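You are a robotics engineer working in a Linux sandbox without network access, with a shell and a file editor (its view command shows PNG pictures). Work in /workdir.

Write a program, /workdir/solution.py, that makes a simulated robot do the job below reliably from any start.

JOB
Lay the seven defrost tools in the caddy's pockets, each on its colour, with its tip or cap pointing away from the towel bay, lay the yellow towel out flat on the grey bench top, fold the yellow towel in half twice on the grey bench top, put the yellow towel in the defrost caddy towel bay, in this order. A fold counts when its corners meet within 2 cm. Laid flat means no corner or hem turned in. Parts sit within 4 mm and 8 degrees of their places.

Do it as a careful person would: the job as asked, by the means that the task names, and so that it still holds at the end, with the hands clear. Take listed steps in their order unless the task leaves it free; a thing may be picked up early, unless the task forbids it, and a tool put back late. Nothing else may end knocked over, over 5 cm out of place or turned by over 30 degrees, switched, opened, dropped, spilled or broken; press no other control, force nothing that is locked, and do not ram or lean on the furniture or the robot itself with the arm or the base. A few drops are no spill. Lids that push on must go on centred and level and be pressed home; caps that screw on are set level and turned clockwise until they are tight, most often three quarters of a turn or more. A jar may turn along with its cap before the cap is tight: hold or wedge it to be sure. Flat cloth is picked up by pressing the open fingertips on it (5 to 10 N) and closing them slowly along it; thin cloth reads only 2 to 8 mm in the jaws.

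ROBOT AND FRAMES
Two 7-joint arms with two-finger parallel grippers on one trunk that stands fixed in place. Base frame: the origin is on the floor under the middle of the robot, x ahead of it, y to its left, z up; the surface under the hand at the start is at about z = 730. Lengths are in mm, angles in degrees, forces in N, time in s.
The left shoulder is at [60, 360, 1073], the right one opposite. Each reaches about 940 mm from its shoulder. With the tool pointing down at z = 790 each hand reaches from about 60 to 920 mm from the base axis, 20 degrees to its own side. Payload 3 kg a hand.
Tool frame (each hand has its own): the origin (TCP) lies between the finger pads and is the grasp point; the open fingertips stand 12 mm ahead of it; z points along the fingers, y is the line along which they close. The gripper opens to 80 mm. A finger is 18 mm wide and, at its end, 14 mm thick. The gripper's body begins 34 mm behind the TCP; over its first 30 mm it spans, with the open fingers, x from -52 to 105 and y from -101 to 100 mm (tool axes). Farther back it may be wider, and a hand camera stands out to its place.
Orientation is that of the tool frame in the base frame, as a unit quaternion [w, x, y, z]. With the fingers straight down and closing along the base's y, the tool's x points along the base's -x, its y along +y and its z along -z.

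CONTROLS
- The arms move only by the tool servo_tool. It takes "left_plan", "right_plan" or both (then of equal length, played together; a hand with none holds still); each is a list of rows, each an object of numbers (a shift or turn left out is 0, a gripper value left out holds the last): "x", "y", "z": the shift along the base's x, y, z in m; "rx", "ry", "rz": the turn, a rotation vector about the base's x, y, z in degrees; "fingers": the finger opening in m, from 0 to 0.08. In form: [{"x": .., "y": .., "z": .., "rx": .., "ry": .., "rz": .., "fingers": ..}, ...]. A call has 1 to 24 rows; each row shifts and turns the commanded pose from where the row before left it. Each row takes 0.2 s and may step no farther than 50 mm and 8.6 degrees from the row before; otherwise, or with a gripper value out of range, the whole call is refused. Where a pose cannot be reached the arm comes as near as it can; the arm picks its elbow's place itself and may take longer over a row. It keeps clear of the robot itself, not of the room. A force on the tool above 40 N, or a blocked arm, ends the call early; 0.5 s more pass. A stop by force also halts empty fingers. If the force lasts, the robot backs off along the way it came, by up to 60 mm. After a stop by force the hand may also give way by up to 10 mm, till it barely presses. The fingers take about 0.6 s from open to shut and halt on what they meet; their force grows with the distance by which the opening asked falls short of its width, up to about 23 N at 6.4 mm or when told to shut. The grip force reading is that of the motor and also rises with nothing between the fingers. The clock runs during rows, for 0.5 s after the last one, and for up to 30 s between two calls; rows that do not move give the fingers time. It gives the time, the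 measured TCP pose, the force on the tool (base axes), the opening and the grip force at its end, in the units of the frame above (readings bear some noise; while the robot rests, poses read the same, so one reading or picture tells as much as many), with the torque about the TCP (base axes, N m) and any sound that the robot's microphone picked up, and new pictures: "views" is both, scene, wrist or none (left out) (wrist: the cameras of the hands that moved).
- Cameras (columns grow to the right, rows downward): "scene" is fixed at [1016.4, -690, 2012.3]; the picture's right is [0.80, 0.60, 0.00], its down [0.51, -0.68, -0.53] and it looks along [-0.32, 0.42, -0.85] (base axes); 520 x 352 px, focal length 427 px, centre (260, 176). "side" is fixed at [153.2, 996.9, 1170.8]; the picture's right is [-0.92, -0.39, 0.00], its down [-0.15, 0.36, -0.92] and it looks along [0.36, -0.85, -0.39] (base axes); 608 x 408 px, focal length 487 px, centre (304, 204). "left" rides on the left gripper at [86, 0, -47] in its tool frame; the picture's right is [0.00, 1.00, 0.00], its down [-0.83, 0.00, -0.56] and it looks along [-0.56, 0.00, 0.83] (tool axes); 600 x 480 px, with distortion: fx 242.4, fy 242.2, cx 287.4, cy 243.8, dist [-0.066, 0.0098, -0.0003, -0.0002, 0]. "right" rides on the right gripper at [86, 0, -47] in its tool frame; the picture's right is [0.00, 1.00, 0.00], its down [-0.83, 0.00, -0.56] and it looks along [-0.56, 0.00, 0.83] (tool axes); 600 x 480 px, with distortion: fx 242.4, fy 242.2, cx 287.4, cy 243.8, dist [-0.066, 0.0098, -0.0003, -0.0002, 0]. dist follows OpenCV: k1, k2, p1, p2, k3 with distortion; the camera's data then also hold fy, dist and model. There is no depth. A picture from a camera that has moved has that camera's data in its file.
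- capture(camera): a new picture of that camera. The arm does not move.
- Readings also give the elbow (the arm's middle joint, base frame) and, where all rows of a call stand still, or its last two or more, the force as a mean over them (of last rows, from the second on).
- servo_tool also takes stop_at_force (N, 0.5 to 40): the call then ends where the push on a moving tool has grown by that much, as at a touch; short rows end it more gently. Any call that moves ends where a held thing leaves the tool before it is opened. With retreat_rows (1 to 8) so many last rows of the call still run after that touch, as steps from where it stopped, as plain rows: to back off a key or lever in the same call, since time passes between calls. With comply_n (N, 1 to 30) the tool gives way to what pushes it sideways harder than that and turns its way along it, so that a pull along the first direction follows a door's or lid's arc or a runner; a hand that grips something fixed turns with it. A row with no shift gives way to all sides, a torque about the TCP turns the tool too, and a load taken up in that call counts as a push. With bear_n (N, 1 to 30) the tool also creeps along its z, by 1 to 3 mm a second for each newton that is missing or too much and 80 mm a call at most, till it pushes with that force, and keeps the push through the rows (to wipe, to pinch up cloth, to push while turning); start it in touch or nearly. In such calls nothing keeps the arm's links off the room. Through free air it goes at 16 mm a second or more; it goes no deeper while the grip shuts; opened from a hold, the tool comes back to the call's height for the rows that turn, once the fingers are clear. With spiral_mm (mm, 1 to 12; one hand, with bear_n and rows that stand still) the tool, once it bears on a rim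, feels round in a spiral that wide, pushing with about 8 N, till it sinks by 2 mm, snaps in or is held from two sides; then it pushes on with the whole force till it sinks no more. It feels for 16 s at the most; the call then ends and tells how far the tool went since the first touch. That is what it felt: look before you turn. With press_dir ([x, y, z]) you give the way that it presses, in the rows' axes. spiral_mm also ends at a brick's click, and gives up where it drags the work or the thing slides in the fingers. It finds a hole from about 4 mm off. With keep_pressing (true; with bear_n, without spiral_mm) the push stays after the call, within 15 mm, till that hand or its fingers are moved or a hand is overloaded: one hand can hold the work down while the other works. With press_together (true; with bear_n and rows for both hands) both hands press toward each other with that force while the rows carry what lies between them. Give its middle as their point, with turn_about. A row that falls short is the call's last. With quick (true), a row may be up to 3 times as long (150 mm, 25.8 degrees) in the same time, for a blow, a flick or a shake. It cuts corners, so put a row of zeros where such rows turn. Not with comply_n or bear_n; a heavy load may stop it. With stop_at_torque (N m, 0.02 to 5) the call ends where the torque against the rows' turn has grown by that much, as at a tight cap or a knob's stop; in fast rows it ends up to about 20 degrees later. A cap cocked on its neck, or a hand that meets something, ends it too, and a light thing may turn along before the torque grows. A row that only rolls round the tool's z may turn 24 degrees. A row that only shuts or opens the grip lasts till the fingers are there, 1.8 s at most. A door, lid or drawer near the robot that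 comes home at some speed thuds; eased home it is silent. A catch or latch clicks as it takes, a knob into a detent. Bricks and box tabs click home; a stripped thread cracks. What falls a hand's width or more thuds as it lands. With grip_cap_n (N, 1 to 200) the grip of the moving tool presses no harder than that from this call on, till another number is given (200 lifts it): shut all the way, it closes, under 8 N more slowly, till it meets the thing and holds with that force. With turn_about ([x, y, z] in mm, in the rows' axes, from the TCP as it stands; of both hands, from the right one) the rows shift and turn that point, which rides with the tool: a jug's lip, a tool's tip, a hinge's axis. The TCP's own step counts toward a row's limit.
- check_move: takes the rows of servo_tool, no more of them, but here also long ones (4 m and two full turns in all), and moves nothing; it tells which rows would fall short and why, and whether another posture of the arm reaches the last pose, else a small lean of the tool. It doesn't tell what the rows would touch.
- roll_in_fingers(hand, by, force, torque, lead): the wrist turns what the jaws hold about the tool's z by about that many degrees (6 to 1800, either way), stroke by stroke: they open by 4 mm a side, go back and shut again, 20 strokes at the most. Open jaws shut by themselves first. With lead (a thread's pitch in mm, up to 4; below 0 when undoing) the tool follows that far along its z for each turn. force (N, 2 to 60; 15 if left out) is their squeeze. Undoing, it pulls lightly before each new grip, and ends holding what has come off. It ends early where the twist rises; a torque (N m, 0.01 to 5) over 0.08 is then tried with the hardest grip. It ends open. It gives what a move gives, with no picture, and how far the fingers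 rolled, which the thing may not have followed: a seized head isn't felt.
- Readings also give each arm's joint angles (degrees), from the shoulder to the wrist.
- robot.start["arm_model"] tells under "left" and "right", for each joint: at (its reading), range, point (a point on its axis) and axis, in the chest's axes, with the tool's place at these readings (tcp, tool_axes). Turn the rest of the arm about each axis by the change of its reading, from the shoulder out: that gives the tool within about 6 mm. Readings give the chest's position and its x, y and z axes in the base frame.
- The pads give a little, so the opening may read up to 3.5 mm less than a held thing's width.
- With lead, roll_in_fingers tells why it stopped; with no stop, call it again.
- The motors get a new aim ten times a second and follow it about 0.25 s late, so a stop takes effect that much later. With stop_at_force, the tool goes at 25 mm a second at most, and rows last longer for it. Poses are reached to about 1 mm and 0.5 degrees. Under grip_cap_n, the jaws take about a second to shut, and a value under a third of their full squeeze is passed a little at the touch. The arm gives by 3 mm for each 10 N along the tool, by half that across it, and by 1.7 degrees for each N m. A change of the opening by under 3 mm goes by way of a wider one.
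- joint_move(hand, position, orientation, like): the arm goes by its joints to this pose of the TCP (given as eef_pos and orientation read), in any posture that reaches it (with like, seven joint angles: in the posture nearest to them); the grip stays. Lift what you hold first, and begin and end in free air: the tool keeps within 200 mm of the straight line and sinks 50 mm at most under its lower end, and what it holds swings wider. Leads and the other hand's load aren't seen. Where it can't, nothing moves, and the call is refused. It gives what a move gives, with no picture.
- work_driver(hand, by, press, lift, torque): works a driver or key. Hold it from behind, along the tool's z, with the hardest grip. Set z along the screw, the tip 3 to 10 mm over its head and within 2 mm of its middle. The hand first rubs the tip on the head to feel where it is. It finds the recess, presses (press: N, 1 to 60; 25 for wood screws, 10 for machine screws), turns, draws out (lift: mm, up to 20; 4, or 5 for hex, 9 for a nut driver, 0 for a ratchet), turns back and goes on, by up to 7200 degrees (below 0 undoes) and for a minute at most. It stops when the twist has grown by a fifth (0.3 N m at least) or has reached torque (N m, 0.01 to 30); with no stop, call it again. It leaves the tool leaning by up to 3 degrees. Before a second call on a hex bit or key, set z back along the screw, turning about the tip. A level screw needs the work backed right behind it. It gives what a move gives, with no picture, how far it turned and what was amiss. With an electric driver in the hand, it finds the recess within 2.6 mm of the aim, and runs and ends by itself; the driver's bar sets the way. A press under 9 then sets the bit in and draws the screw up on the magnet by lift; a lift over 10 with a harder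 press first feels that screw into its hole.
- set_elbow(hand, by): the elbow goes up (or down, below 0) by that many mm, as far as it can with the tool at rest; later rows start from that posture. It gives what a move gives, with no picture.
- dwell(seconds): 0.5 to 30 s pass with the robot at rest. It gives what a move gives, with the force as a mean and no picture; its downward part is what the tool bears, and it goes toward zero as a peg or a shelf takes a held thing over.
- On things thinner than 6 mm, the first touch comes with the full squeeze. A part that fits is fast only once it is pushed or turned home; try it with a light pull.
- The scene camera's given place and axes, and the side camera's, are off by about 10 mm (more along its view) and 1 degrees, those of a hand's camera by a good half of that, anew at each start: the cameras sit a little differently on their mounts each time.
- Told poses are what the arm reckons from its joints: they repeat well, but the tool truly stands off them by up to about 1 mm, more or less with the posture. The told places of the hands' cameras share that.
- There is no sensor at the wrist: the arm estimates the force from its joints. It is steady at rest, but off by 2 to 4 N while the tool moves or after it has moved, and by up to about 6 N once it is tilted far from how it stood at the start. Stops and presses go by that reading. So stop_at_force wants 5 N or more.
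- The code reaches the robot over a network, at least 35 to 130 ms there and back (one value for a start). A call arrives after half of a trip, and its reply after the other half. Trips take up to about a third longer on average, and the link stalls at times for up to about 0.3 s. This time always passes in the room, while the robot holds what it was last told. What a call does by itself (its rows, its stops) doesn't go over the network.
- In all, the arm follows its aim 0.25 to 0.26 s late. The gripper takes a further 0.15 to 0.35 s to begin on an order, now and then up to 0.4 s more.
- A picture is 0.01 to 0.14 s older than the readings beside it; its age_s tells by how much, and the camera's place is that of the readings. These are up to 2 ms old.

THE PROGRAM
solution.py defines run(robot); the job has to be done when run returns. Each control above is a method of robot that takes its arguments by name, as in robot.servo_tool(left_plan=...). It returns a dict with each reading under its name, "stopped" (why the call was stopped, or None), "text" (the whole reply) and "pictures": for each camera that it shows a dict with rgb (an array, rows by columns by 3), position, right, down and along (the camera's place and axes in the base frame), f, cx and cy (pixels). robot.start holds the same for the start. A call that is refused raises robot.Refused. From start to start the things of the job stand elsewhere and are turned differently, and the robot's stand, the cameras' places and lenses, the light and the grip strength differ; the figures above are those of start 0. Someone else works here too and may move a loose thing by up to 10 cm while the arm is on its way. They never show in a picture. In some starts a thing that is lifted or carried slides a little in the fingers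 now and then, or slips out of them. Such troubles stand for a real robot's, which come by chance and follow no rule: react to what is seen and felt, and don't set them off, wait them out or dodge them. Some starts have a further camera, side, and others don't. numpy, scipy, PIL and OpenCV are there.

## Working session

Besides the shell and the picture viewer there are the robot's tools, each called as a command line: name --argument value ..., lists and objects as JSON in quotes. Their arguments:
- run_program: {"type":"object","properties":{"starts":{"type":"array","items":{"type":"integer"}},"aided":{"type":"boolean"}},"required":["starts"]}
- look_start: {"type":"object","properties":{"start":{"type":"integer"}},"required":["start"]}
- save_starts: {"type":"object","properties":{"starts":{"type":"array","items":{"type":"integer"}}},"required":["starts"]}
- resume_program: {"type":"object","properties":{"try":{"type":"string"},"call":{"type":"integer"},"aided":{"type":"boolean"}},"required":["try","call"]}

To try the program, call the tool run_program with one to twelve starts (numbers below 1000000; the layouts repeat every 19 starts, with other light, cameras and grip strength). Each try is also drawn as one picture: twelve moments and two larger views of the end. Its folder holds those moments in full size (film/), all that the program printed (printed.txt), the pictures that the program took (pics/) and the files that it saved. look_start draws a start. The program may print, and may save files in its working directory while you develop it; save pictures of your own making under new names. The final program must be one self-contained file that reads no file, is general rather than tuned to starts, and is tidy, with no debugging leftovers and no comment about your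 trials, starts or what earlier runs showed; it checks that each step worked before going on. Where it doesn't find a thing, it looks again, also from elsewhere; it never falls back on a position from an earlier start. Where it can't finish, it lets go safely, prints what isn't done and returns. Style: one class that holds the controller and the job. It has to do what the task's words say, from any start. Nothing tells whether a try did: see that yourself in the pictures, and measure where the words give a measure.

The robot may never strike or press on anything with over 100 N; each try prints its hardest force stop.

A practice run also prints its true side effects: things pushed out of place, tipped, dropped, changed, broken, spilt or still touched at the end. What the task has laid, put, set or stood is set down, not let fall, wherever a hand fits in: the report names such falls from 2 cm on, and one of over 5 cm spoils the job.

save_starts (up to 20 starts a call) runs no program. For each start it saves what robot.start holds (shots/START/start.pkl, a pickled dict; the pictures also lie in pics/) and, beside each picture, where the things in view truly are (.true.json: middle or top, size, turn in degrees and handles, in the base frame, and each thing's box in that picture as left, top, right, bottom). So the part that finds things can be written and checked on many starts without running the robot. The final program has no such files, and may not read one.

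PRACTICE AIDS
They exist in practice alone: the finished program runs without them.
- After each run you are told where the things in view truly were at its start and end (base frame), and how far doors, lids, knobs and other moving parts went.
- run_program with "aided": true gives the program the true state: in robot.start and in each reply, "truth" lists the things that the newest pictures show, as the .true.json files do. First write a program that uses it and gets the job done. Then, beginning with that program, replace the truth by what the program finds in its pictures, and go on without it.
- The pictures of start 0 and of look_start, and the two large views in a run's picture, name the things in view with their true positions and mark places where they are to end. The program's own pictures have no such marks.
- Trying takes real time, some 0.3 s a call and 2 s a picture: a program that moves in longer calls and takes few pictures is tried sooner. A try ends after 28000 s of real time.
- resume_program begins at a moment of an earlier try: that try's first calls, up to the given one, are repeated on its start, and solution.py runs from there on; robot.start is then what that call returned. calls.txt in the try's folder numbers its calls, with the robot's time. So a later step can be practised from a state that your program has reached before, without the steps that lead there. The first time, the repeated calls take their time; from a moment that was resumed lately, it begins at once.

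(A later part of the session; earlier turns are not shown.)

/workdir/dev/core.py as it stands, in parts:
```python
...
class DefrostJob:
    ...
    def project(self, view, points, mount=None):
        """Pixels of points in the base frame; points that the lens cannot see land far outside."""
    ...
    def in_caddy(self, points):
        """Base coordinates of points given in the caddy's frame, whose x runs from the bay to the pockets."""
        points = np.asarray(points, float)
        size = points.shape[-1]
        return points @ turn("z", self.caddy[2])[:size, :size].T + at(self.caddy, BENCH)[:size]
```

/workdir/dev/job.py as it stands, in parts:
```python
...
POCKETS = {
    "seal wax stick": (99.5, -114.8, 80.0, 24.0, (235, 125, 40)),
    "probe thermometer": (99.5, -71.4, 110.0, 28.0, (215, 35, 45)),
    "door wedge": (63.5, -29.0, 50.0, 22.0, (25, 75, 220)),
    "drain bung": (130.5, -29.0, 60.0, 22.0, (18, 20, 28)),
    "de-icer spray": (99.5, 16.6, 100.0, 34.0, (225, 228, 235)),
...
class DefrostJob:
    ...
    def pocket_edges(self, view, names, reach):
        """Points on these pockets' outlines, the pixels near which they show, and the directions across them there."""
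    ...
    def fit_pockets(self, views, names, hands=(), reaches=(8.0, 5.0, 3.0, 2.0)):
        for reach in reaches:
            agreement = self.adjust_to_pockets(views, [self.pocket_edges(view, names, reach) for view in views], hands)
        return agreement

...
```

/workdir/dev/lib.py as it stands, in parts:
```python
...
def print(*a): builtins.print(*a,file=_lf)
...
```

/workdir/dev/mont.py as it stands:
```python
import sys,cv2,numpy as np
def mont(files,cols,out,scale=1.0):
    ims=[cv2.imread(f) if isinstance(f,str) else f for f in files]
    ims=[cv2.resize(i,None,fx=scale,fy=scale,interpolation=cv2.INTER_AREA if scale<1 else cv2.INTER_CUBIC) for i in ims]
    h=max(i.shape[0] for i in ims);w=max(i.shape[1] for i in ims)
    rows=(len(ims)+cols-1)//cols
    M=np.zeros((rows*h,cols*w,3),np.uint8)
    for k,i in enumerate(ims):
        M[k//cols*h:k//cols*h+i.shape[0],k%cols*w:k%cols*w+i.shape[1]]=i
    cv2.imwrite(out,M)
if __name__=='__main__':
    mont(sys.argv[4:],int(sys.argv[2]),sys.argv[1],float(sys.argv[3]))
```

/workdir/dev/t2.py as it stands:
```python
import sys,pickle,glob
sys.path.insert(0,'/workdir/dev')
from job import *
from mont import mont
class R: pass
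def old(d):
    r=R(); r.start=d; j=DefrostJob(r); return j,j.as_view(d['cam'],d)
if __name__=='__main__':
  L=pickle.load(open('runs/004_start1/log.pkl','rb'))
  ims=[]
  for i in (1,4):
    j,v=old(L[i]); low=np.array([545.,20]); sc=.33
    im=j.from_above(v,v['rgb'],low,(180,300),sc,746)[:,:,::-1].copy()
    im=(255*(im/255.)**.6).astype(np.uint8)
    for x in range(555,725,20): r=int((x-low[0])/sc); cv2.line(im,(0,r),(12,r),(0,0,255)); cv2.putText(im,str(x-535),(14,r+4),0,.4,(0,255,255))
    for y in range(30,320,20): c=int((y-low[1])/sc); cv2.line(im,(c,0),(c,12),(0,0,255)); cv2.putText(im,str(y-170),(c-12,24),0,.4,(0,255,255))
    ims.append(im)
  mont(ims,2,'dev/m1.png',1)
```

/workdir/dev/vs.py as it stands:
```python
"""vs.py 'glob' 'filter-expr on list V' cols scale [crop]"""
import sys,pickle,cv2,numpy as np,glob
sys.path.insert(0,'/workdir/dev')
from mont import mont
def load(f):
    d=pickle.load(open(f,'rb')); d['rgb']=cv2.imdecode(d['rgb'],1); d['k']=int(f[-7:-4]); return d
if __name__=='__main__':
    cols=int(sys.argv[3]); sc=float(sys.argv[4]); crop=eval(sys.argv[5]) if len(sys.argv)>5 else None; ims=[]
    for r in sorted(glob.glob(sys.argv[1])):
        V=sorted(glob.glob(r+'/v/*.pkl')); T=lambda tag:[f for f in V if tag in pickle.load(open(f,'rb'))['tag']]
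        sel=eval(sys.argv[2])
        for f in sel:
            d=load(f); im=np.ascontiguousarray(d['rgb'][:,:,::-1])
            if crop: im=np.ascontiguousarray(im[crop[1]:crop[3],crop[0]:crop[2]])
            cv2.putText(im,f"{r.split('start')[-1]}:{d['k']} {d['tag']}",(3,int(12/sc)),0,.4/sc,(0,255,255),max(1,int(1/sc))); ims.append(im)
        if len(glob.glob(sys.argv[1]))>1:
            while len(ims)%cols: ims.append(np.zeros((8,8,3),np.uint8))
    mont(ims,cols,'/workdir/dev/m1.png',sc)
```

View /workdir/dev/m1.png

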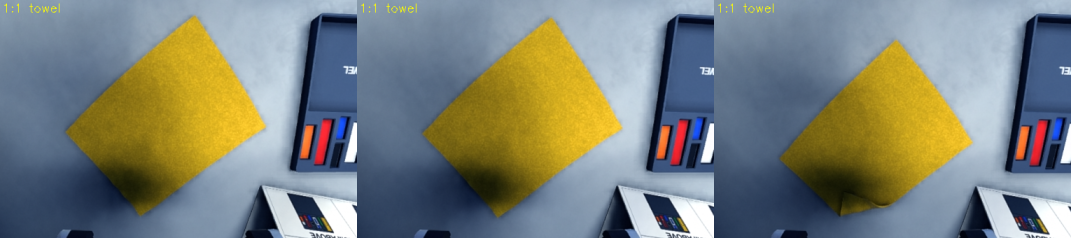

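```bash
cd /workdir; cat > dev/t6.py <<'E'
from t2 import *
from vs import load
np.set_printoptions(precision=2,suppress=True,linewidth=200)
for s in sys.argv[2:]:
    run=f'runs/{sys.argv[1]}_start{s}'
    V=[v for v in (load(f) for f in sorted(glob.glob(run+'/v/*.pkl'))[:12]) if v['tag']=='cal']
    r=R(); r.start={}; j=DefrostJob(r); j.caddy,j.mount=pickle.load(open(run+'/cal.pkl','rb')); c0=j.caddy.copy(); m0=dict(j.mount)
    out=[]
    for v in V:
        p,f,a=j.pocket_edges(v,POCKETS,2.); e=((j.project(v,j.in_caddy(p))-f)*a).sum(1)
        j.fit_pockets([v],POCKETS,reaches=(2.,)); out.append('%d/%.2f %s'%(len(e),np.median(abs(e)),(j.caddy-c0).round(1))); j.caddy=c0.copy()
    print(s,c0,out)
    j.fit_pockets([v for v in V if v['hand']=='left'],POCKETS,['left'],(2.,2.)); print('   left only',j.caddy,j.mount['left'])
E
python3 dev/t6.py 013 1 4 7 13 15 18
```

```text
1 [534.82 169.91  -0.01] ['92/0.00 [0.  0.  0.1]', '134/0.25 [-0.  -0.1  0.1]', '156/0.25 [-0.2 -0.1  0. ]', '165/0.25 [ 0.1 -0.2  0.1]', '120/0.00 [ 0.  -0.1  0. ]', '137/0.25 [-1.2  0.2 -0.1]', '142/0.00 [-0.1  0.2 -0. ]', '152/0.25 [ 1.5  0.4 -0. ]']
   left only [534.8  170.09  -0.27] [ 2.31  0.77 -6.54 -0.45  0.12  0.21]
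4 [636.44 171.13  -0.1 ] ['105/0.25 [ 0.2 -0.1 -0. ]', '125/0.25 [-0.1 -0.   0. ]', '125/0.25 [ 0.1 -0.1  0.1]', '155/0.25 [ 0. -0.  0.]', '118/0.00 [ 0.3 -0.1  0.1]', '126/0.25 [ 0.1 -0.1 -0. ]', '142/0.00 [-0.  -0.  -0.1]', '180/0.25 [-1.   0.1 -0.1]']
   left only [636.49 170.93   0.07] [ 0.78 -0.06 -1.55  0.1   0.83  0.12]
7 [484.98 119.32   0.85] ['90/0.00 [-0.1 -0.2  0. ]', '144/0.25 [ 0.2 -0.   0.1]', '149/0.25 [-0. -0.  0.]', '161/0.25 [-0.3  0.  -0. ]', '120/0.13 [ 0.2 -0.1 -0. ]', '143/0.25 [-0.  -0.1  0.1]', '132/0.25 [-0.3  0.2 -0. ]', '161/0.25 [ 0.6  0.2 -0.1]']
   left only [484.91 119.89   0.39] [ 1.64 -1.22 -6.6  -0.55  0.78 -0.47]
13 [587.15 121.62  -0.55] ['79/0.00 [ 0.1 -0.  -0. ]', '103/0.25 [-0.1  0.1 -0. ]', '109/0.25 [0.1 0.1 0. ]', '141/0.25 [ 0.1 -0.   0. ]', '121/0.25 [ 0.5  0.2 -0. ]', '113/0.25 [ 0.4 -0.  -0.1]', '133/0.25 [ 0.2 -0.  -0.1]', '160/0.25 [-1.5  0.1 -0.1]']
   left only [587.25 121.49  -0.36] [ 0.56 -0.71 10.   -0.09  0.34  0.52]
15 [635.77 170.63  -0.02] ['106/0.25 [ 0.   0.5 -0.1]', '133/0.25 [-0.1  0.1 -0.1]', '135/0.25 [-0.3  0.1 -0.1]', '154/0.25 [ 0.1 -0.1  0. ]', '121/0.25 [-0.5  0.2 -0. ]', '132/0.25 [ 0.  -0.2  0.2]', '147/0.25 [0.8 0.1 0.1]', '181/0.25 [ 0.9 -0.4  0.2]']
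   left only [635.65 170.99  -0.33] [ 2.93  0.75  7.68 -0.5  -0.18 -0.4 ]
18 [536.47 221.36  -0.2 ] ['102/0.25 [ 0.2  0.4 -0.1]', '110/0.25 [-0.1  0.2 -0. ]', '114/0.25 [ 0.2 -0.  -0. ]', '151/0.25 [-0.1 -0.1  0. ]', '114/0.25 [-0.2  0.5 -0.1]', '113/0.25 [ 2.1 -0.2  0.1]', '140/0.25 [ 0.8 -0.3  0.1]', '149/0.25 [-1.7 -0.3 -0. ]']
   left only [536.5  221.54  -0.23] [ 2.34 -2.25 -2.06 -0.06  0.15 -0.11]
```

```bash
cd /workdir; ls dev; wc -l dev/*.py; cat dev/core.py
```

```text
__pycache__
build.py
cloth.py
core.py
e1.py
fold.py
harness.py
job.py
lg.sh
lib.py
m1.png
m2.png
mont.py
see.py
show.py
showm.py
sol.sh
summ.py
t1.py
t2.py
t3.py
t4.py
t5.py
t6.py
toolconst.py
vs.py
     8 dev/build.py
   345 dev/cloth.py
   293 dev/core.py
    17 dev/e1.py
    68 dev/fold.py
    60 dev/harness.py
   829 dev/job.py
    96 dev/lib.py
    12 dev/mont.py
   108 dev/see.py
    13 dev/show.py
    14 dev/showm.py
     9 dev/summ.py
    15 dev/t1.py
    18 dev/t2.py
    33 dev/t3.py
    10 dev/t4.py
     7 dev/t5.py
    13 dev/t6.py
    14 dev/toolconst.py
    18 dev/vs.py
  2000 total
"""Packs the defrost caddy: seven tools into their pockets, then the towel, laid flat and folded twice."""
import cv2
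import numpy as np
from scipy.optimize import least_squares
from scipy.spatial.transform import Rotation

HANDS = ("left", "right")
SHOULDER = {"left": np.array([60.0, 360.0, 1073.0]), "right": np.array([60.0, -360.0, 1073.0])}
# How far a hand can turn about the vertical, counted from the line from its shoulder.
WRIST_TURN = {"left": (-198.0, 108.0), "right": (-108.0, 198.0)}
REACH, TUCKED = 700.0, 195.0  # most and least from shoulder to wrist
TIP = 12.0  # fingertips ahead of the TCP
CAMERA_AT = np.array([86.0, 0.0, -47.0])
CAMERA_LEAN = 34.2
UP = np.array([0.0, 0.0, 1.0])
BENCH = 730.0

TOWEL_LONG, TOWEL_SHORT, CLOTH = 400.0, 300.0, 4.0
#TOOLCONST


class Trouble(Exception):
    """A step did not go as planned."""


def turn(axis, degrees):
    """Rotation matrix about an axis, given as a letter or a vector."""
    axis = np.eye(3)["xyz".index(axis)] if isinstance(axis, str) else unit(axis)
    return Rotation.from_rotvec(axis * np.radians(degrees)).as_matrix()


def down(yaw=0.0, pitch=0.0):
    """Hand pointing down; its camera looks toward yaw, and more steeply with a positive pitch."""
    return turn("z", yaw) @ turn("y", pitch) @ np.diag([-1.0, 1.0, -1.0])


def unit(v):
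    v = np.asarray(v, float)
    return v / max(np.linalg.norm(v), 1e-9)


def heading(v):
    return float(np.degrees(np.arctan2(v[1], v[0])))


def toward(degrees):
    return np.array([np.cos(np.radians(degrees)), np.sin(np.radians(degrees))])


def wrap(degrees, period=360.0):
    return (degrees + period / 2) % period - period / 2


def at(xy, z):
    return np.array([xy[0], xy[1], z], float)


def cross2(a, b):
    return a[..., 0] * b[..., 1] - a[..., 1] * b[..., 0]


def angle_between(a, b):
    return float(np.degrees(np.arccos(np.clip(unit(a) @ unit(b), -1, 1))))


class DefrostJob:
    def __init__(self, robot):
        self.robot = robot
        self.state = robot.start
        self.mount = {hand: np.zeros(6) for hand in HANDS}
        self.caddy = None
        #INIT

    # ------------------------------------------------------------------ arms

    def position(self, hand):
        return np.array(self.state[hand + "_eef_pos"], float)

    def rotation(self, hand):
        w, x, y, z = self.state[hand + "_orientation"]
        return Rotation.from_quat([x, y, z, w]).as_matrix()

    def opening(self, hand):
        return self.state[hand + "_opening"]

    def force(self, hand):
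        return np.array(self.state[hand + "_contact_force"], float)

    @staticmethod
    def stretch(hand, position, rotation):
        """Distance from the shoulder to the wrist with the tool at this pose."""
        axis = rotation[:, 2]
        offset = position - 207.0 * axis - SHOULDER[hand]
        along = offset @ axis
        return float(np.hypot(along, np.linalg.norm(offset - along * axis) - 88.0))

    def within_reach(self, hand, position, rotation, most=40.0):
        """The rotation, leant toward the shoulder or away from it by as much as the arm needs."""
        axis = np.cross(position - SHOULDER[hand], UP)
        way = 1.0 if self.stretch(hand, position, rotation) > REACH else -1.0
        for lean in np.arange(0.0, most + 1.0, 2.0):
            leant = turn(axis, way * lean) @ rotation
            if TUCKED <= self.stretch(hand, position, leant) <= REACH:
                break
        return leant

    @staticmethod
    def wrist_turn(hand, position, yaw):
        """The wrist's turn for this yaw, taken in the 360 degrees around the middle of its range."""
        middle = sum(WRIST_TURN[hand]) / 2
        return middle + wrap(yaw - heading(position[:2] - SHOULDER[hand][:2]) - middle)

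    def wrist_room(self, hand, position, yaw):
        low, high = WRIST_TURN[hand]
        value = self.wrist_turn(hand, position, yaw)
        return min(value - low, high - value)

    def unwind(self, hand, position, rotation):
        """Splits a rotation into a lean and a yaw that does not jump within the wrist's range."""
        swing = np.cross(-UP, rotation[:, 2])
        lean = unit(swing) * np.arccos(np.clip(-rotation[2, 2], -1, 1))
        upright = Rotation.from_rotvec(-lean).as_matrix() @ rotation
        yaw = heading(-upright[:, 0])
        return lean, self.wrist_turn(hand, position, yaw) + heading(position - SHOULDER[hand])

    def between(self, hand, start, end, share):
        """A pose on the way between two, turning the way that the wrist can."""
        (lean0, yaw0), (lean1, yaw1) = self.unwind(hand, *start), self.unwind(hand, *end)
        lean = Rotation.from_rotvec(lean0 + (lean1 - lean0) * share).as_matrix()
        return start[0] + (end[0] - start[0]) * share, lean @ down(yaw0 + (yaw1 - yaw0) * share)

    def servo(self, **arguments):
        self.state = self.robot.servo_tool(**arguments)
        return self.state["stopped"]

    def travel(self, paths, step=45.0, fingers=None, settle=0, **options):
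        """Moves one or both hands through lists of (position, rotation); returns why it stopped, if it did."""
        poses = {hand: (self.position(hand), self.rotation(hand)) for hand in paths}
        plans = {hand: [] for hand in paths}
        for index in range(len(next(iter(paths.values())))):
            ends, count = {}, 1
            for hand, path in paths.items():
                position, rotation = path[index]
                ends[hand] = (np.asarray(position, float), poses[hand][1] if rotation is None else rotation)
                if rotation is not None and self.stretch(hand, *ends[hand]) < TUCKED - 15.0:
                    raise Trouble(f"a place is too near the {hand} shoulder")
                (lean0, yaw0), (lean1, yaw1) = self.unwind(hand, *poses[hand]), self.unwind(hand, *ends[hand])
                swing = np.degrees(np.linalg.norm(lean1 - lean0))
                degrees = min(swing + abs(yaw1 - yaw0), 1.25 * np.hypot(swing, yaw1 - yaw0))
                distance = np.linalg.norm(ends[hand][0] - poses[hand][0])
                count = max(count, int(np.ceil(max(distance / step, degrees / 8.3))))
            for hand in paths:
                before = poses[hand]
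                for row in range(1, count + 1):
                    after = self.between(hand, poses[hand], ends[hand], row / count)
                    spin = Rotation.from_matrix(after[1] @ before[1].T).as_rotvec(degrees=True)
                    spin *= min(1.0, 8.55 / max(np.linalg.norm(spin), 1e-9))
                    values = np.concatenate([(after[0] - before[0]) / 1000.0, spin])
                    plans[hand].append(dict(zip(("x", "y", "z", "rx", "ry", "rz"), values.tolist())))
                    before = after
            poses = ends
        for plan in plans.values():
            plan.extend({} for _ in range(settle))
            if fingers is not None:
                plan[0]["fingers"] = float(np.clip(fingers, 0.0, 80.0)) / 1000.0
        for first in range(0, len(next(iter(plans.values()))), 24):
            stopped = self.servo(**{hand + "_plan": plan[first:first + 24] for hand, plan in plans.items()}, **options)
            if stopped:
                return stopped
        return None

    def follow(self, paths, tolerance=12.0, **options):
        """Like travel, but a stop or a pose that is not reached is trouble."""
        stopped = self.travel(paths, **options)
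        if stopped:
            raise Trouble(stopped)
        for hand, path in paths.items():
            if np.linalg.norm(self.position(hand) - path[-1][0]) > tolerance:
                raise Trouble(f"the {hand} hand did not get to its place")

    def move(self, hand, position, rotation=None, **options):
        self.follow({hand: [(position, rotation)]}, **options)

    def hop(self, hand, position, rotation, clearance=130.0, **options):
        """Goes to a pose by way of a safe height over the bench."""
        here, path = self.position(hand), []
        level = BENCH + clearance
        if np.linalg.norm((position - here)[:2]) > 25.0 or angle_between(rotation[:, 1], self.rotation(hand)[:, 1]) > 10:
            if here[2] < level - 5.0:
                path.append((at(here, level), None))
            if position[2] < level - 5.0:
                path.append((at(position, level), rotation))
        self.follow({hand: path + [(position, rotation)]}, **options)

    def set_fingers(self, hands, width, **options):
        return self.servo(**{hand + "_plan": [{"fingers": float(width) / 1000.0}] for hand in hands}, **options)

    def park(self, hand):
        side = 1.0 if hand == "left" else -1.0
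        place = np.array([420.0, 440.0 * side, 1040.0])
        if np.linalg.norm(self.position(hand) - place) > 20.0:
            self.hop(hand, place, down(0.0), clearance=220.0, tolerance=60.0)
        if self.state[hand + "_elbow"][2] < 1340.0:
            self.state = self.robot.set_elbow(hand=hand, by=250.0)

    # --------------------------------------------------------------- cameras

    def photograph(self, hand):
        """A picture of a hand's camera, with the hand's pose and opening."""
        reply = self.robot.capture(camera=hand)
        if hand + "_eef_pos" in reply:
            self.state = {**self.state, **reply}
        return self.as_view(hand, reply["pictures"][hand])

    def as_view(self, hand, picture):
        axes = np.array([picture["right"], picture["down"], picture["along"]], float).T
        return {"hand": hand, "rgb": np.asarray(picture["rgb"]), "place": np.array(picture["position"], float),
                "axes": Rotation.from_matrix(axes).as_matrix(),
                "focal": np.array([picture["f"], picture.get("fy", picture["f"])], float),
                "centre": np.array([picture["cx"], picture["cy"]], float),
                "dist": np.array(picture.get("dist", np.zeros(5)), float),
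                "tcp": self.position(hand), "tool": self.rotation(hand), "opening": self.opening(hand)}

    def camera(self, view, mount=None):
        """The camera's place and axes, corrected for how it sits on its mount."""
        mount = self.mount[view["hand"]] if mount is None else mount
        axes = view["axes"] @ Rotation.from_rotvec(mount[3:], degrees=True).as_matrix()
        return view["place"] + view["axes"] @ mount[:3], axes

    def project(self, view, points, mount=None):
        """Pixels of points in the base frame; points that the lens cannot see land far outside."""
        place, axes = self.camera(view, mount)
        local = (np.asarray(points, float) - place) @ axes
        depth = np.maximum(local[..., 2], 1e-3)
        x, y = local[..., 0] / depth, local[..., 1] / depth
        k1, k2, p1, p2, k3 = view["dist"]
        r2 = np.minimum(x * x + y * y, 4.0)
        radial = 1 + r2 * (k1 + r2 * (k2 + r2 * k3))
        seen = np.stack([x * radial + 2 * p1 * x * y + p2 * (r2 + 2 * x * x),
                         y * radial + 2 * p2 * x * y + p1 * (r2 + 2 * y * y)], -1)
        return np.clip(seen * view["focal"] + view["centre"] - 0.5, -4000.0, 4000.0)

    def on_plane(self, view, pixels, z):
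        """Where the rays through these pixels meet a level plane."""
        matrix = np.array([[view["focal"][0], 0, view["centre"][0] - 0.5],
                           [0, view["focal"][1], view["centre"][1] - 0.5], [0, 0, 1]])
        flat = cv2.undistortPoints(np.asarray(pixels, float).reshape(-1, 1, 2), matrix, view["dist"])[:, 0]
        place, axes = self.camera(view)
        rays = np.column_stack([flat, np.ones(len(flat))]) @ axes.T
        return place + rays * ((z - place[2]) / np.minimum(rays[:, 2], -0.05))[:, None]

    def unblocked(self, view):
        """Mask of the pixels that the hand's own fingers and body do not cover."""
        mask = np.full(view["rgb"].shape[:2], 255, np.uint8)
        gap = view["opening"] / 2
        for side in (-1.0, 1.0):
            for z0, z1, inner, outer, half in ((13.0, -13.0, -1.0, 16.0, 11.0), (-11.0, -36.0, 4.0, 33.0, 13.0)):
                box = [(x, side * (gap + y), z) for x in (-half, half) for y in (inner, outer) for z in (z0, z1)]
                pixels = self.project(view, view["tcp"] + np.array(box) @ view["tool"].T)
                cv2.fillConvexPoly(mask, cv2.convexHull(np.round(pixels).astype(np.int32)), 0)
        rim = np.array([(24.0, y, -33.0) for y in np.linspace(-90.0, 90.0, 13)])
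        pixels = self.project(view, view["tcp"] + rim @ view["tool"].T)
        mask[int(pixels[:, 1].min()):] = 0
        mask[:2] = mask[:, :2] = mask[:, -2:] = 0
        return cv2.erode(mask, np.ones((7, 7), np.uint8))

    def from_above(self, view, image, low, size, scale, z):
        """An image of the view, redrawn on a level plane: rows run along x and columns along y from low."""
        rows, columns = np.mgrid[0:int(size[0] / scale), 0:int(size[1] / scale)]
        points = np.stack([low[0] + rows * scale, low[1] + columns * scale, np.full(rows.shape, float(z))], -1)
        pixels = self.project(view, points).astype(np.float32)
        return cv2.remap(image, pixels[..., 0], pixels[..., 1], cv2.INTER_LINEAR)

    def viewpoint(self, hand, target, height, yaw=0.0, pitch=20.0, ahead=16.0):
        """A pose within reach from which the target shows clear of the fingers, as steeply as may be."""
        for pitch in np.arange(pitch, -31.0, -5.0):
            rotation = down(yaw, pitch)
            back = height * np.tan(np.radians(CAMERA_LEAN - ahead - pitch))
            position = at(target[:2] - back * toward(yaw), BENCH + height) - rotation @ CAMERA_AT
            if self.stretch(hand, position, rotation) <= REACH - 10.0:
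                break
        return position, rotation

    def look(self, hand, target, height, yaw=0.0, pitch=20.0, ahead=16.0):
        position, rotation = self.viewpoint(hand, np.asarray(target, float), height, yaw, pitch, ahead)
        self.hop(hand, position, rotation, fingers=80.0, tolerance=80.0, settle=1)
        return self.photograph(hand)

    def in_caddy(self, points):
        """Base coordinates of points given in the caddy's frame, whose x runs from the bay to the pockets."""
        points = np.asarray(points, float)
        size = points.shape[-1]
        return points @ turn("z", self.caddy[2])[:size, :size].T + at(self.caddy, BENCH)[:size]
```

```bash
cd /workdir; cat dev/cloth.py
```

```text
    # ----------------------------------------------------- seeing the towel

    def towel_outline(self, view, z):
        """The towel's outline on the bench, a point per mm, and whether all of it is in sight."""
        rgb = cv2.GaussianBlur(view["rgb"].astype(np.float32), (0, 0), 0.8)
        red, green, blue = rgb[..., 0], rgb[..., 1], rgb[..., 2]
        yellow = (np.minimum(red, 1.15 * green) - blue) / (np.maximum(red, green) + 14.0)
        yellow[green < 0.45 * red] = 0.0
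        low, size, scale = np.array([150.0, -1150.0]), (1000.0, 1600.0), 1.5
        sight = self.from_above(view, self.unblocked(view), low, size, scale, z) > 250
        mask = (self.from_above(view, yellow, low, size, scale, z) > 0.36) & sight
        pockets = self.in_caddy([(30, -150), (185, -150), (185, 150), (30, 150)])
        mask = mask.astype(np.uint8)
        cv2.fillConvexPoly(mask, np.round((pockets - low)[:, ::-1] / scale).astype(np.int32), 0)
        mask = cv2.morphologyEx(mask, cv2.MORPH_CLOSE, np.ones((5, 5), np.uint8))
        contours, _ = cv2.findContours(mask, cv2.RETR_EXTERNAL, cv2.CHAIN_APPROX_NONE)
        contour = max(contours, key=cv2.contourArea, default=None)
        if contour is None or cv2.contourArea(contour) * scale ** 2 < 5000.0:
            return None, False
        cells = contour[:, 0, ::-1]
        whole = bool(cv2.erode(sight.astype(np.uint8), np.ones((5, 5), np.uint8))[cells[:, 0], cells[:, 1]].all())
        points = low + cells * scale
        if cross2(points, np.roll(points, -1, 0)).sum() < 0:
            points = points[::-1]
        points = sum(np.roll(points, shift, 0) for shift in (-1, 0, 1)) / 3
        points = np.vstack([points, points[:1]])
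        run = np.concatenate([[0.0], np.cumsum(np.linalg.norm(np.diff(points, axis=0), axis=1))])
        marks = np.arange(0.0, run[-1], 1.0)
        return np.column_stack([np.interp(marks, run, points[:, axis]) for axis in (0, 1)]), whole

    @staticmethod
    def corners_of(outline):
        """The outline's convex corners: place, the two legs, the angle and how far the legs run straight."""
        count = len(outline)
        before, after = np.roll(outline, 24, 0) - outline, np.roll(outline, -24, 0) - outline
        angles = np.degrees(np.arctan2(cross2(after, before), (after * before).sum(1))) % 360
        corners = []
        for index in np.flatnonzero(angles < 132):
            if np.argmin(angles[(index + np.arange(-22, 23)) % count]) != 22:
                continue
            legs, bases, runs = [], [], []
            for way in (1, -1):
                points = outline[(index + way * np.arange(8, min(420, count // 2))) % count]
                near = points[:32]
                leg = np.linalg.svd(near - near.mean(0), full_matrices=False)[2][0]
                leg = leg * np.sign(leg @ (near[-1] - near[0]))
                astray = np.abs(cross2(leg, points - near.mean(0))) > 2.2 + 0.07 * np.arange(len(points))
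                legs.append(leg)
                bases.append(near.mean(0))
                runs.append(8 + (int(np.argmax(astray)) if astray.any() else len(points)))
            place, sine, blunt = outline[index], cross2(legs[0], legs[1]), 20.0
            if sine > 0.3 and min(runs) > 38:
                meet = bases[0] + legs[0] * cross2(bases[1] - bases[0], legs[1]) / sine
                blunt = float(np.linalg.norm(meet - place))
            if blunt < 7.0:
                place = meet
            else:
                legs = [unit(outline[(index + way * 40) % count] - place) for way in (1, -1)]
            angle = angle_between(*legs)
            corners.append({"at": place, "legs": legs, "runs": runs, "angle": angle, "inward": unit(legs[0] + legs[1]),
                            "square": bool(abs(angle - 90) < 13 and blunt < 7.0)})
        return corners

    def find_towel(self, expected, lowest=430.0, layers=1):
        """Looks at the towel from above until all of it is in sight; if it is not there, searches the bench."""
        places = [expected, (600.0, -350.0), (550.0, -700.0), (800.0, -400.0), (480.0, -50.0)]
        for place in places:
            height = lowest
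            for _ in range(3):
                view = self.look("right", place, height)
                outline, whole = self.towel_outline(view, BENCH + CLOTH * layers)
                if outline is None:
                    break
                if whole:
                    area = cross2(outline, np.roll(outline, -1, 0)).sum() / 2
                    return {"outline": outline, "corners": self.corners_of(outline), "area": area, "view": view,
                            "centre": (outline.min(0) + outline.max(0)) / 2}
                place, height = (outline.min(0) + outline.max(0)) / 2, height + 50.0
        raise Trouble("the towel was not found")

    @staticmethod
    def rectangle_of(towel):
        """The best rectangle round the towel: its corners, its sides (long first) and how far the outline falls inside."""
        outline = towel["outline"]
        box = cv2.boxPoints(cv2.minAreaRect(outline.astype(np.float32))).astype(float)
        sides = np.linalg.norm(box - np.roll(box, -1, 0), axis=1)[:2]
        corner_gap = max(np.linalg.norm(outline - corner, axis=1).min() for corner in box)
        inside = np.min([np.abs(cross2(unit(box[(k + 1) % 4] - box[k]), outline - box[k])) for k in range(4)], axis=0)
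        return box, np.sort(sides)[::-1], max(corner_gap, inside.max())

    def is_flat(self, towel):
        _, sides, fault = self.rectangle_of(towel)
        square = sum(corner["square"] for corner in towel["corners"])
        return (square == 4 and fault < 14.0 and towel["area"] > 0.96 * TOWEL_LONG * TOWEL_SHORT
                and sides[0] > TOWEL_LONG - 10 and sides[1] > TOWEL_SHORT - 10)

    # --------------------------------------------------- handling the towel

    def cloth_area(self):
        """Where the towel is worked: x of the near edge, and y of the side toward the caddy."""
        corners = self.in_caddy([(-175, -135), (175, -135)])
        return self.caddy[0] - 205.0, corners[:, 1].min() - 75.0

    def press(self, hands, newtons):
        for _ in range(5):
            self.servo(**{hand + "_plan": [{}] * 3 for hand in hands}, bear_n=newtons)
            if all(self.force(hand)[2] > newtons - 2.5 for hand in hands):
                return

    def pinch(self, grips, width=46.0, layers=1, newtons=7.0):
        """Presses the open fingertips on the cloth at (xy, yaw) and shuts them; returns the hands that got nothing."""
        poses = {}
        for hand, (xy, yaw) in grips.items():
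            place = at(xy, BENCH + TIP + CLOTH * layers + 3.0)
            poses[hand] = (place, self.within_reach(hand, place, down(yaw), most=16.0))
            self.hop(hand, place + 40.0 * UP, poses[hand][1], clearance=150.0, fingers=width)
        self.follow({hand: [(place + 16.0 * UP, None)] for hand, (place, _) in poses.items()}, step=25.0)
        self.travel({hand: [pose] for hand, pose in poses.items()}, step=5.0, stop_at_force=8.0)
        self.press(grips, newtons)
        rows = [{"fingers": width / 2000.0}, {"fingers": 0.0}]
        if self.servo(**{hand + "_plan": rows for hand in grips}, bear_n=newtons):
            self.servo(**{hand + "_plan": [{}, {"fingers": 0.0}] for hand in grips}, bear_n=newtons - 2.0)
        self.travel({hand: [(self.position(hand) + 14.0 * UP, None)] for hand in grips}, step=7.0, fingers=0.0, settle=1)
        return [hand for hand in grips if not 1.0 < self.opening(hand) < 22.0]

    def take_corners(self, corners, yaws):
        """Pinches a corner with each of these hands, trying again farther in where a hand got nothing."""
        missing = list(corners)
        for inset, newtons in ((30.0, 7.0), (36.0, 9.0), (44.0, 10.0)):
            missing = self.pinch({hand: (corners[hand]["at"] + inset * corners[hand]["inward"], yaws[hand])
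                                  for hand in missing}, newtons=newtons)
            if not missing:
                return
        raise Trouble("a corner could not be pinched")

    def carry(self, paths, step=28.0, **options):
        """Moves hands that hold the cloth, leaning them where the reach needs it."""
        self.follow({hand: [(place, self.within_reach(hand, place, rotation)) for place, rotation in path]
                     for hand, path in paths.items()}, step=step, tolerance=40.0, **options)
        if any(self.opening(hand) < 1.0 for hand in paths):
            raise Trouble("the towel slipped from the fingers")

    def let_go(self, hands, width=50.0):
        self.set_fingers(hands, width)
        self.travel({hand: [(self.position(hand) + 30.0 * UP, None), (self.position(hand) + 120.0 * UP, None)]
                     for hand in hands}, step=40.0)

    def corner_yaws(self, hand, corner, final, end):
        """The yaw for a pinch astride the corner's bisector, and the yaw at which that bisector points along final."""
        yaw, change = heading(corner["inward"]), wrap(final - heading(corner["inward"]))
        low, high = WRIST_TURN[hand]
        swing = heading(end - SHOULDER[hand][:2]) - heading(corner["at"] - SHOULDER[hand][:2])

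        def room(option):
            first = self.wrist_turn(hand, corner["at"], option)
            last = first + change - swing
            return min(first - low, high - first, last - low, high - last)

        yaw = max((yaw, yaw + 180.0), key=room)
        return yaw, yaw + change

    def can_pinch(self, hand, xy):
        near, _ = self.cloth_area()
        place = at(xy, BENCH + TIP)
        local = turn("z", -self.caddy[2])[:2, :2] @ (xy - self.caddy[:2])
        return (self.stretch(hand, place, self.within_reach(hand, place, down(), most=10.0)) <= REACH
                and np.linalg.norm(xy - SHOULDER[hand][:2]) > 250.0 and xy[0] > near - 5.0 and local[1] < -170.0)

    def can_take(self, hand, corner):
        return self.can_pinch(hand, corner["at"] + 30.0 * corner["inward"])

    def draw_out(self, towel, tip):
        """Hangs the towel from one point and lays it down lengthwise, so that its farthest corner trails."""
        near, side = self.cloth_area()
        x = max(near + 170.0, 480.0)
        if tip is None:
            outline = towel["outline"]
            cells = np.mgrid[outline[:, 0].min():outline[:, 0].max():8, outline[:, 1].min():outline[:, 1].max():8]
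            shape = outline.astype(np.float32)
            xy = max((cell for cell in cells.reshape(2, -1).T if self.can_pinch("right", cell)),
                     key=lambda cell: cv2.pointPolygonTest(shape, tuple(cell), True), default=towel["centre"])
            yaw = final = 0.0
            if self.pinch({"right": (xy, yaw)}, layers=6):
                raise Trouble("the heap could not be pinched")
        else:
            yaw, final = self.corner_yaws("right", tip, -90.0, np.array([x, side]))
            self.take_corners({"right": tip}, {"right": yaw})
        final = final if self.wrist_room("right", np.array([x, side]), final) > 0 else final + 30.0
        self.carry({"right": [(at(self.position("right"), BENCH + 220.0), down(yaw)),
                              (at((x, -760.0), BENCH + 510.0), down(final)),
                              (at((x, -830.0), BENCH + 500.0), down(final))]}, step=36.0, settle=3)
        self.carry({"right": [(at((x, -770.0), BENCH + 460.0), down(final)), (at((x, -370.0), BENCH + 230.0), down(final)),
                              (at((x, side - 60.0), BENCH + 45.0), down(final)),
                              (at((x, side - 30.0), BENCH + 28.0), down(final))]}, step=32.0)
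        self.let_go(["right"])
        return np.array([x, side - 250.0])

    def spread(self, pair, span, drop, start, end, finals):
        """Takes two corners, stretches the towel between the hands and lays it down while they go from start to end."""
        _, side = self.cloth_area()
        lanes = {"left": side - 25.0, "right": side - 25.0 - span}
        corners = dict(zip(HANDS, pair))
        yaws = {hand: self.corner_yaws(hand, corners[hand], final, np.array([(start + end) / 2, lanes[hand]]))
                for hand, final in zip(HANDS, finals)}
        self.hop("right", at(pair[1]["at"] + 30.0 * pair[1]["inward"], BENCH + 150.0), down(yaws["right"][0]),
                 tolerance=60.0)
        self.take_corners(corners, {hand: yaws[hand][0] for hand in HANDS})
        sign = np.sign(end - start)
        way = [(start, drop + 25.0), (start + sign * 60.0, drop - 10.0), (end - sign * 35.0, 36.0), (end, 19.0)]
        self.carry({hand: [(self.position(hand) + 90.0 * UP, down(yaws[hand][0])),
                           (at((start, lanes[hand]), BENCH + drop + 60.0), down(yaws[hand][1]))] for hand in HANDS},
                   settle=4)
        self.carry({hand: [(at((x, lanes[hand]), BENCH + z), down(yaws[hand][1])) for x, z in way] for hand in HANDS},
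                   step=24.0)
        self.debug = [self.force(hand) for hand in HANDS]
        self.let_go(HANDS)
        self.park("left")
        return np.array([end - sign * drop / 2, side - span / 2 - 25.0])

    def corner_pairs(self, towel):
        """Pairs of corners that the left and the right hand can take together, with the distance between them."""
        tips = [corner for corner in towel["corners"] if corner["angle"] < 105]
        for first in tips:
            for second in tips:
                if (first["at"][1] - second["at"][1] > 220.0 and self.can_take("left", first)
                        and self.can_take("right", second)):
                    yield (first, second), float(np.linalg.norm(first["at"] - second["at"]))

    def long_hem(self, towel):
        """The pair of corners that most surely ends a long hem, and whether the towel lies toward the robot from it."""
        best = None
        for pair, distance in self.corner_pairs(towel):
            square = [corner for corner in pair if corner["square"]]
            if not square or not (340.0 if len(square) == 2 else 370.0) < distance < TOWEL_LONG + 14:
                continue
            line = unit(pair[1]["at"] - pair[0]["at"])
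            askew = [min(angle_between(leg, line * way) for leg in corner["legs"]) for corner, way in zip(pair, (1, -1))]
            if max(askew) > 25.0:
                continue
            score = 60.0 * len(square) - sum(askew) - 0.5 * abs(distance - TOWEL_LONG)
            if best is None or score > best[0]:
                best = (score, pair, cross2(line, towel["centre"] - pair[0]["at"]) < 0)
        return best and best[1:]

    def hem_contrast(self, towel, start, end):
        """How strongly the edge of a layer shows along about this line on the towel."""
        view, shape = towel["view"], towel["outline"].astype(np.float32)
        shade = np.log(view["rgb"][..., :2].astype(np.float32).sum(2) + 10.0)
        along, across = np.linspace(0.0, 1.0, 50)[:, None], np.arange(-26.0, 26.1, 1.0)
        normal = toward(heading(end - start) + 90.0)
        points = (start * (1 - along) + end * along)[:, None] + across[:, None] * normal
        pixels = self.project(view, np.dstack([points, np.full(points.shape[:2], BENCH + 2 * CLOTH)])).astype(np.float32)
        bends = np.diff(cv2.GaussianBlur(cv2.remap(shade, pixels[..., 0], pixels[..., 1], cv2.INTER_LINEAR), (3, 1), 0), 2)
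        bends *= np.array([[cv2.pointPolygonTest(shape, tuple(point), True) > 7.0 for point in row[1:-1]] for row in points])
        columns = range(4, bends.shape[1] - 4)
        lines = (np.round(np.linspace(first, last, 50)).astype(int) for first in columns for last in columns)
        return max(np.abs(bends[np.arange(50)[:, None], line[:, None] + np.arange(-4, 5)].mean(0)).sum() for line in lines)

    def upper_ear(self, towel):
        """Of a towel doubled along its diagonal toward the robot: the upper layer's corner and the ends of the fold."""
        outline, corners = towel["outline"], [corner["at"] for corner in towel["corners"]]
        if len(corners) < 3 or not 0.47 < towel["area"] / (TOWEL_LONG * TOWEL_SHORT) < 0.66:
            return None
        ends = max(((a, b) for a in corners for b in corners if a[1] >= b[1]), key=lambda e: np.linalg.norm(e[0] - e[1]))
        line = unit(ends[1] - ends[0])
        normal = toward(heading(line) - 90.0)
        depths = (outline - ends[0]) @ normal
        if np.linalg.norm(ends[1] - ends[0]) < 445.0 or normal[0] > -0.8 or depths.min() < -35.0 or depths.max() < 180.0:
            return None
        ears = []
        for tip, way in zip(ends, (1.0, -1.0)):
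            ideal = (ends[0] + ends[1]) / 2 + way * 70.0 * line + 240.0 * normal
            place = outline[np.argmin(np.linalg.norm(outline - ideal - 25.0 * normal, axis=1))]
            ear = min(towel["corners"], key=lambda corner: np.linalg.norm(corner["at"] - place))
            if not ear["square"] or np.linalg.norm(ear["at"] - place) > 25.0:
                ear = {"at": place, "inward": -normal}
            aim = (ideal + ear["at"]) / 2
            ears.append((self.hem_contrast(towel, aim + 0.3 * (tip - aim), aim + 0.65 * (tip - aim)), ear))
        self.debug = [(round(c, 3), e["at"]) for c, e in ears]
        ear = max(ears, key=lambda found: found[0])[1]
        return (ear, ends) if self.can_take("right", ear) else None

    def turn_over(self, ear, ends):
        """Opens the doubled towel like a book."""
        normal = toward(heading(ends[1] - ends[0]) + 90.0)
        yaw, _ = self.corner_yaws("right", ear, heading(ear["inward"]), (ends[0] + ends[1]) / 2)
        self.take_corners({"right": ear}, {"right": yaw})
        grip = self.position("right")[:2]
        radius = normal @ (ends[0] - grip)
        arc = [radius * np.array([1.0 - np.cos(angle), 1.02 * np.sin(angle)]) for angle in np.radians(np.arange(20, 181, 20))]
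        self.carry({"right": [(at(grip + normal * ahead, BENCH + 26.0 + up), down(yaw)) for ahead, up in arc]}, step=40.0)
        self.let_go(["right"])
        return (ends[0] + ends[1]) / 2

    def lay_flat(self, expected):
        """Works the towel open: drawn out by a corner, stretched along its diagonal, opened, and laid by a long hem."""
        near, _ = self.cloth_area()
        drawn, repeats, last = False, 0, None
        for attempt in range(self.most):
            try:
                towel = self.find_towel(expected)
                if self.is_flat(towel) and self.lies_for_folding(towel):
                    return towel
                hem = self.long_hem(towel) if towel["area"] > 0.67 * TOWEL_LONG * TOWEL_SHORT else None
                ear = None if hem else self.upper_ear(towel)
                pair, distance = max(self.corner_pairs(towel), key=lambda found: found[1], default=(None, 0.0))
                step = "hem" if hem else "ear" if ear else "diagonal" if distance > 462.0 else "draw"
                repeats, last = (repeats + 1 if step == last else 0), step
                if step == "hem" and repeats < 4:
                    pair, away = hem
                    span = TOWEL_LONG - 4.0 - sum(21.0 if corner["square"] else 28.0 for corner in pair)
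                    start, end = (max(near - 30.0, 290.0), near + 310.0) if away else (near + 375.0, near + 45.0)
                    expected = self.spread(pair, span, TOWEL_SHORT - 20.0, start, end,
                                           (-135.0, 135.0) if away else (-45.0, 45.0))
                elif step == "ear" and repeats < 2:
                    expected = self.turn_over(*ear)
                elif step == "diagonal" and repeats < 2:
                    start = max(near - 100.0, 270.0)
                    expected = self.spread(pair, 436.0, 240.0, start, max(near + 255.0, start + 300.0), (-90.0, 90.0))
                else:
                    tips = [corner for corner in towel["corners"] if corner["angle"] < 115 and self.can_take("right", corner)]
                    tip = max(tips, default=None, key=lambda corner: 60.0 * corner["square"] + (
                        -corner["at"][1] if drawn else np.linalg.norm(corner["at"] - towel["centre"])))
                    expected, drawn = self.draw_out(towel, tip), True
            except Trouble as trouble:
                print(f"while laying the towel out: {trouble}")
                self.put_cloth_down()
        raise Trouble("the towel could not be laid flat")

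    def lies_for_folding(self, towel):
        box, _, _ = self.rectangle_of(towel)
        long_side = max((box[1] - box[0], box[2] - box[1]), key=np.linalg.norm)
        return abs(wrap(heading(long_side) - 90.0, 180.0)) < 12.0

    def put_cloth_down(self):
        """Lowers whatever cloth the hands still hold to the free bench and clears the hands."""
        near, side = self.cloth_area()
        holding = [hand for hand in HANDS if 1.0 < self.opening(hand) < 30.0]
        if holding:
            span = float(np.linalg.norm(self.position("left") - self.position("right"))) if len(holding) == 2 else 0.0
            lanes = {"left": side - 110.0, "right": side - (110.0 + min(span, 400.0) if span else 330.0)}
            self.travel({hand: [(at((near + 130.0, lanes[hand]), max(self.position(hand)[2], BENCH + 100.0)), None),
                                (at((near + 130.0, lanes[hand]), BENCH + 75.0), None)] for hand in holding}, step=25.0)
        self.let_go(HANDS, 60.0)
        self.park("left")
```

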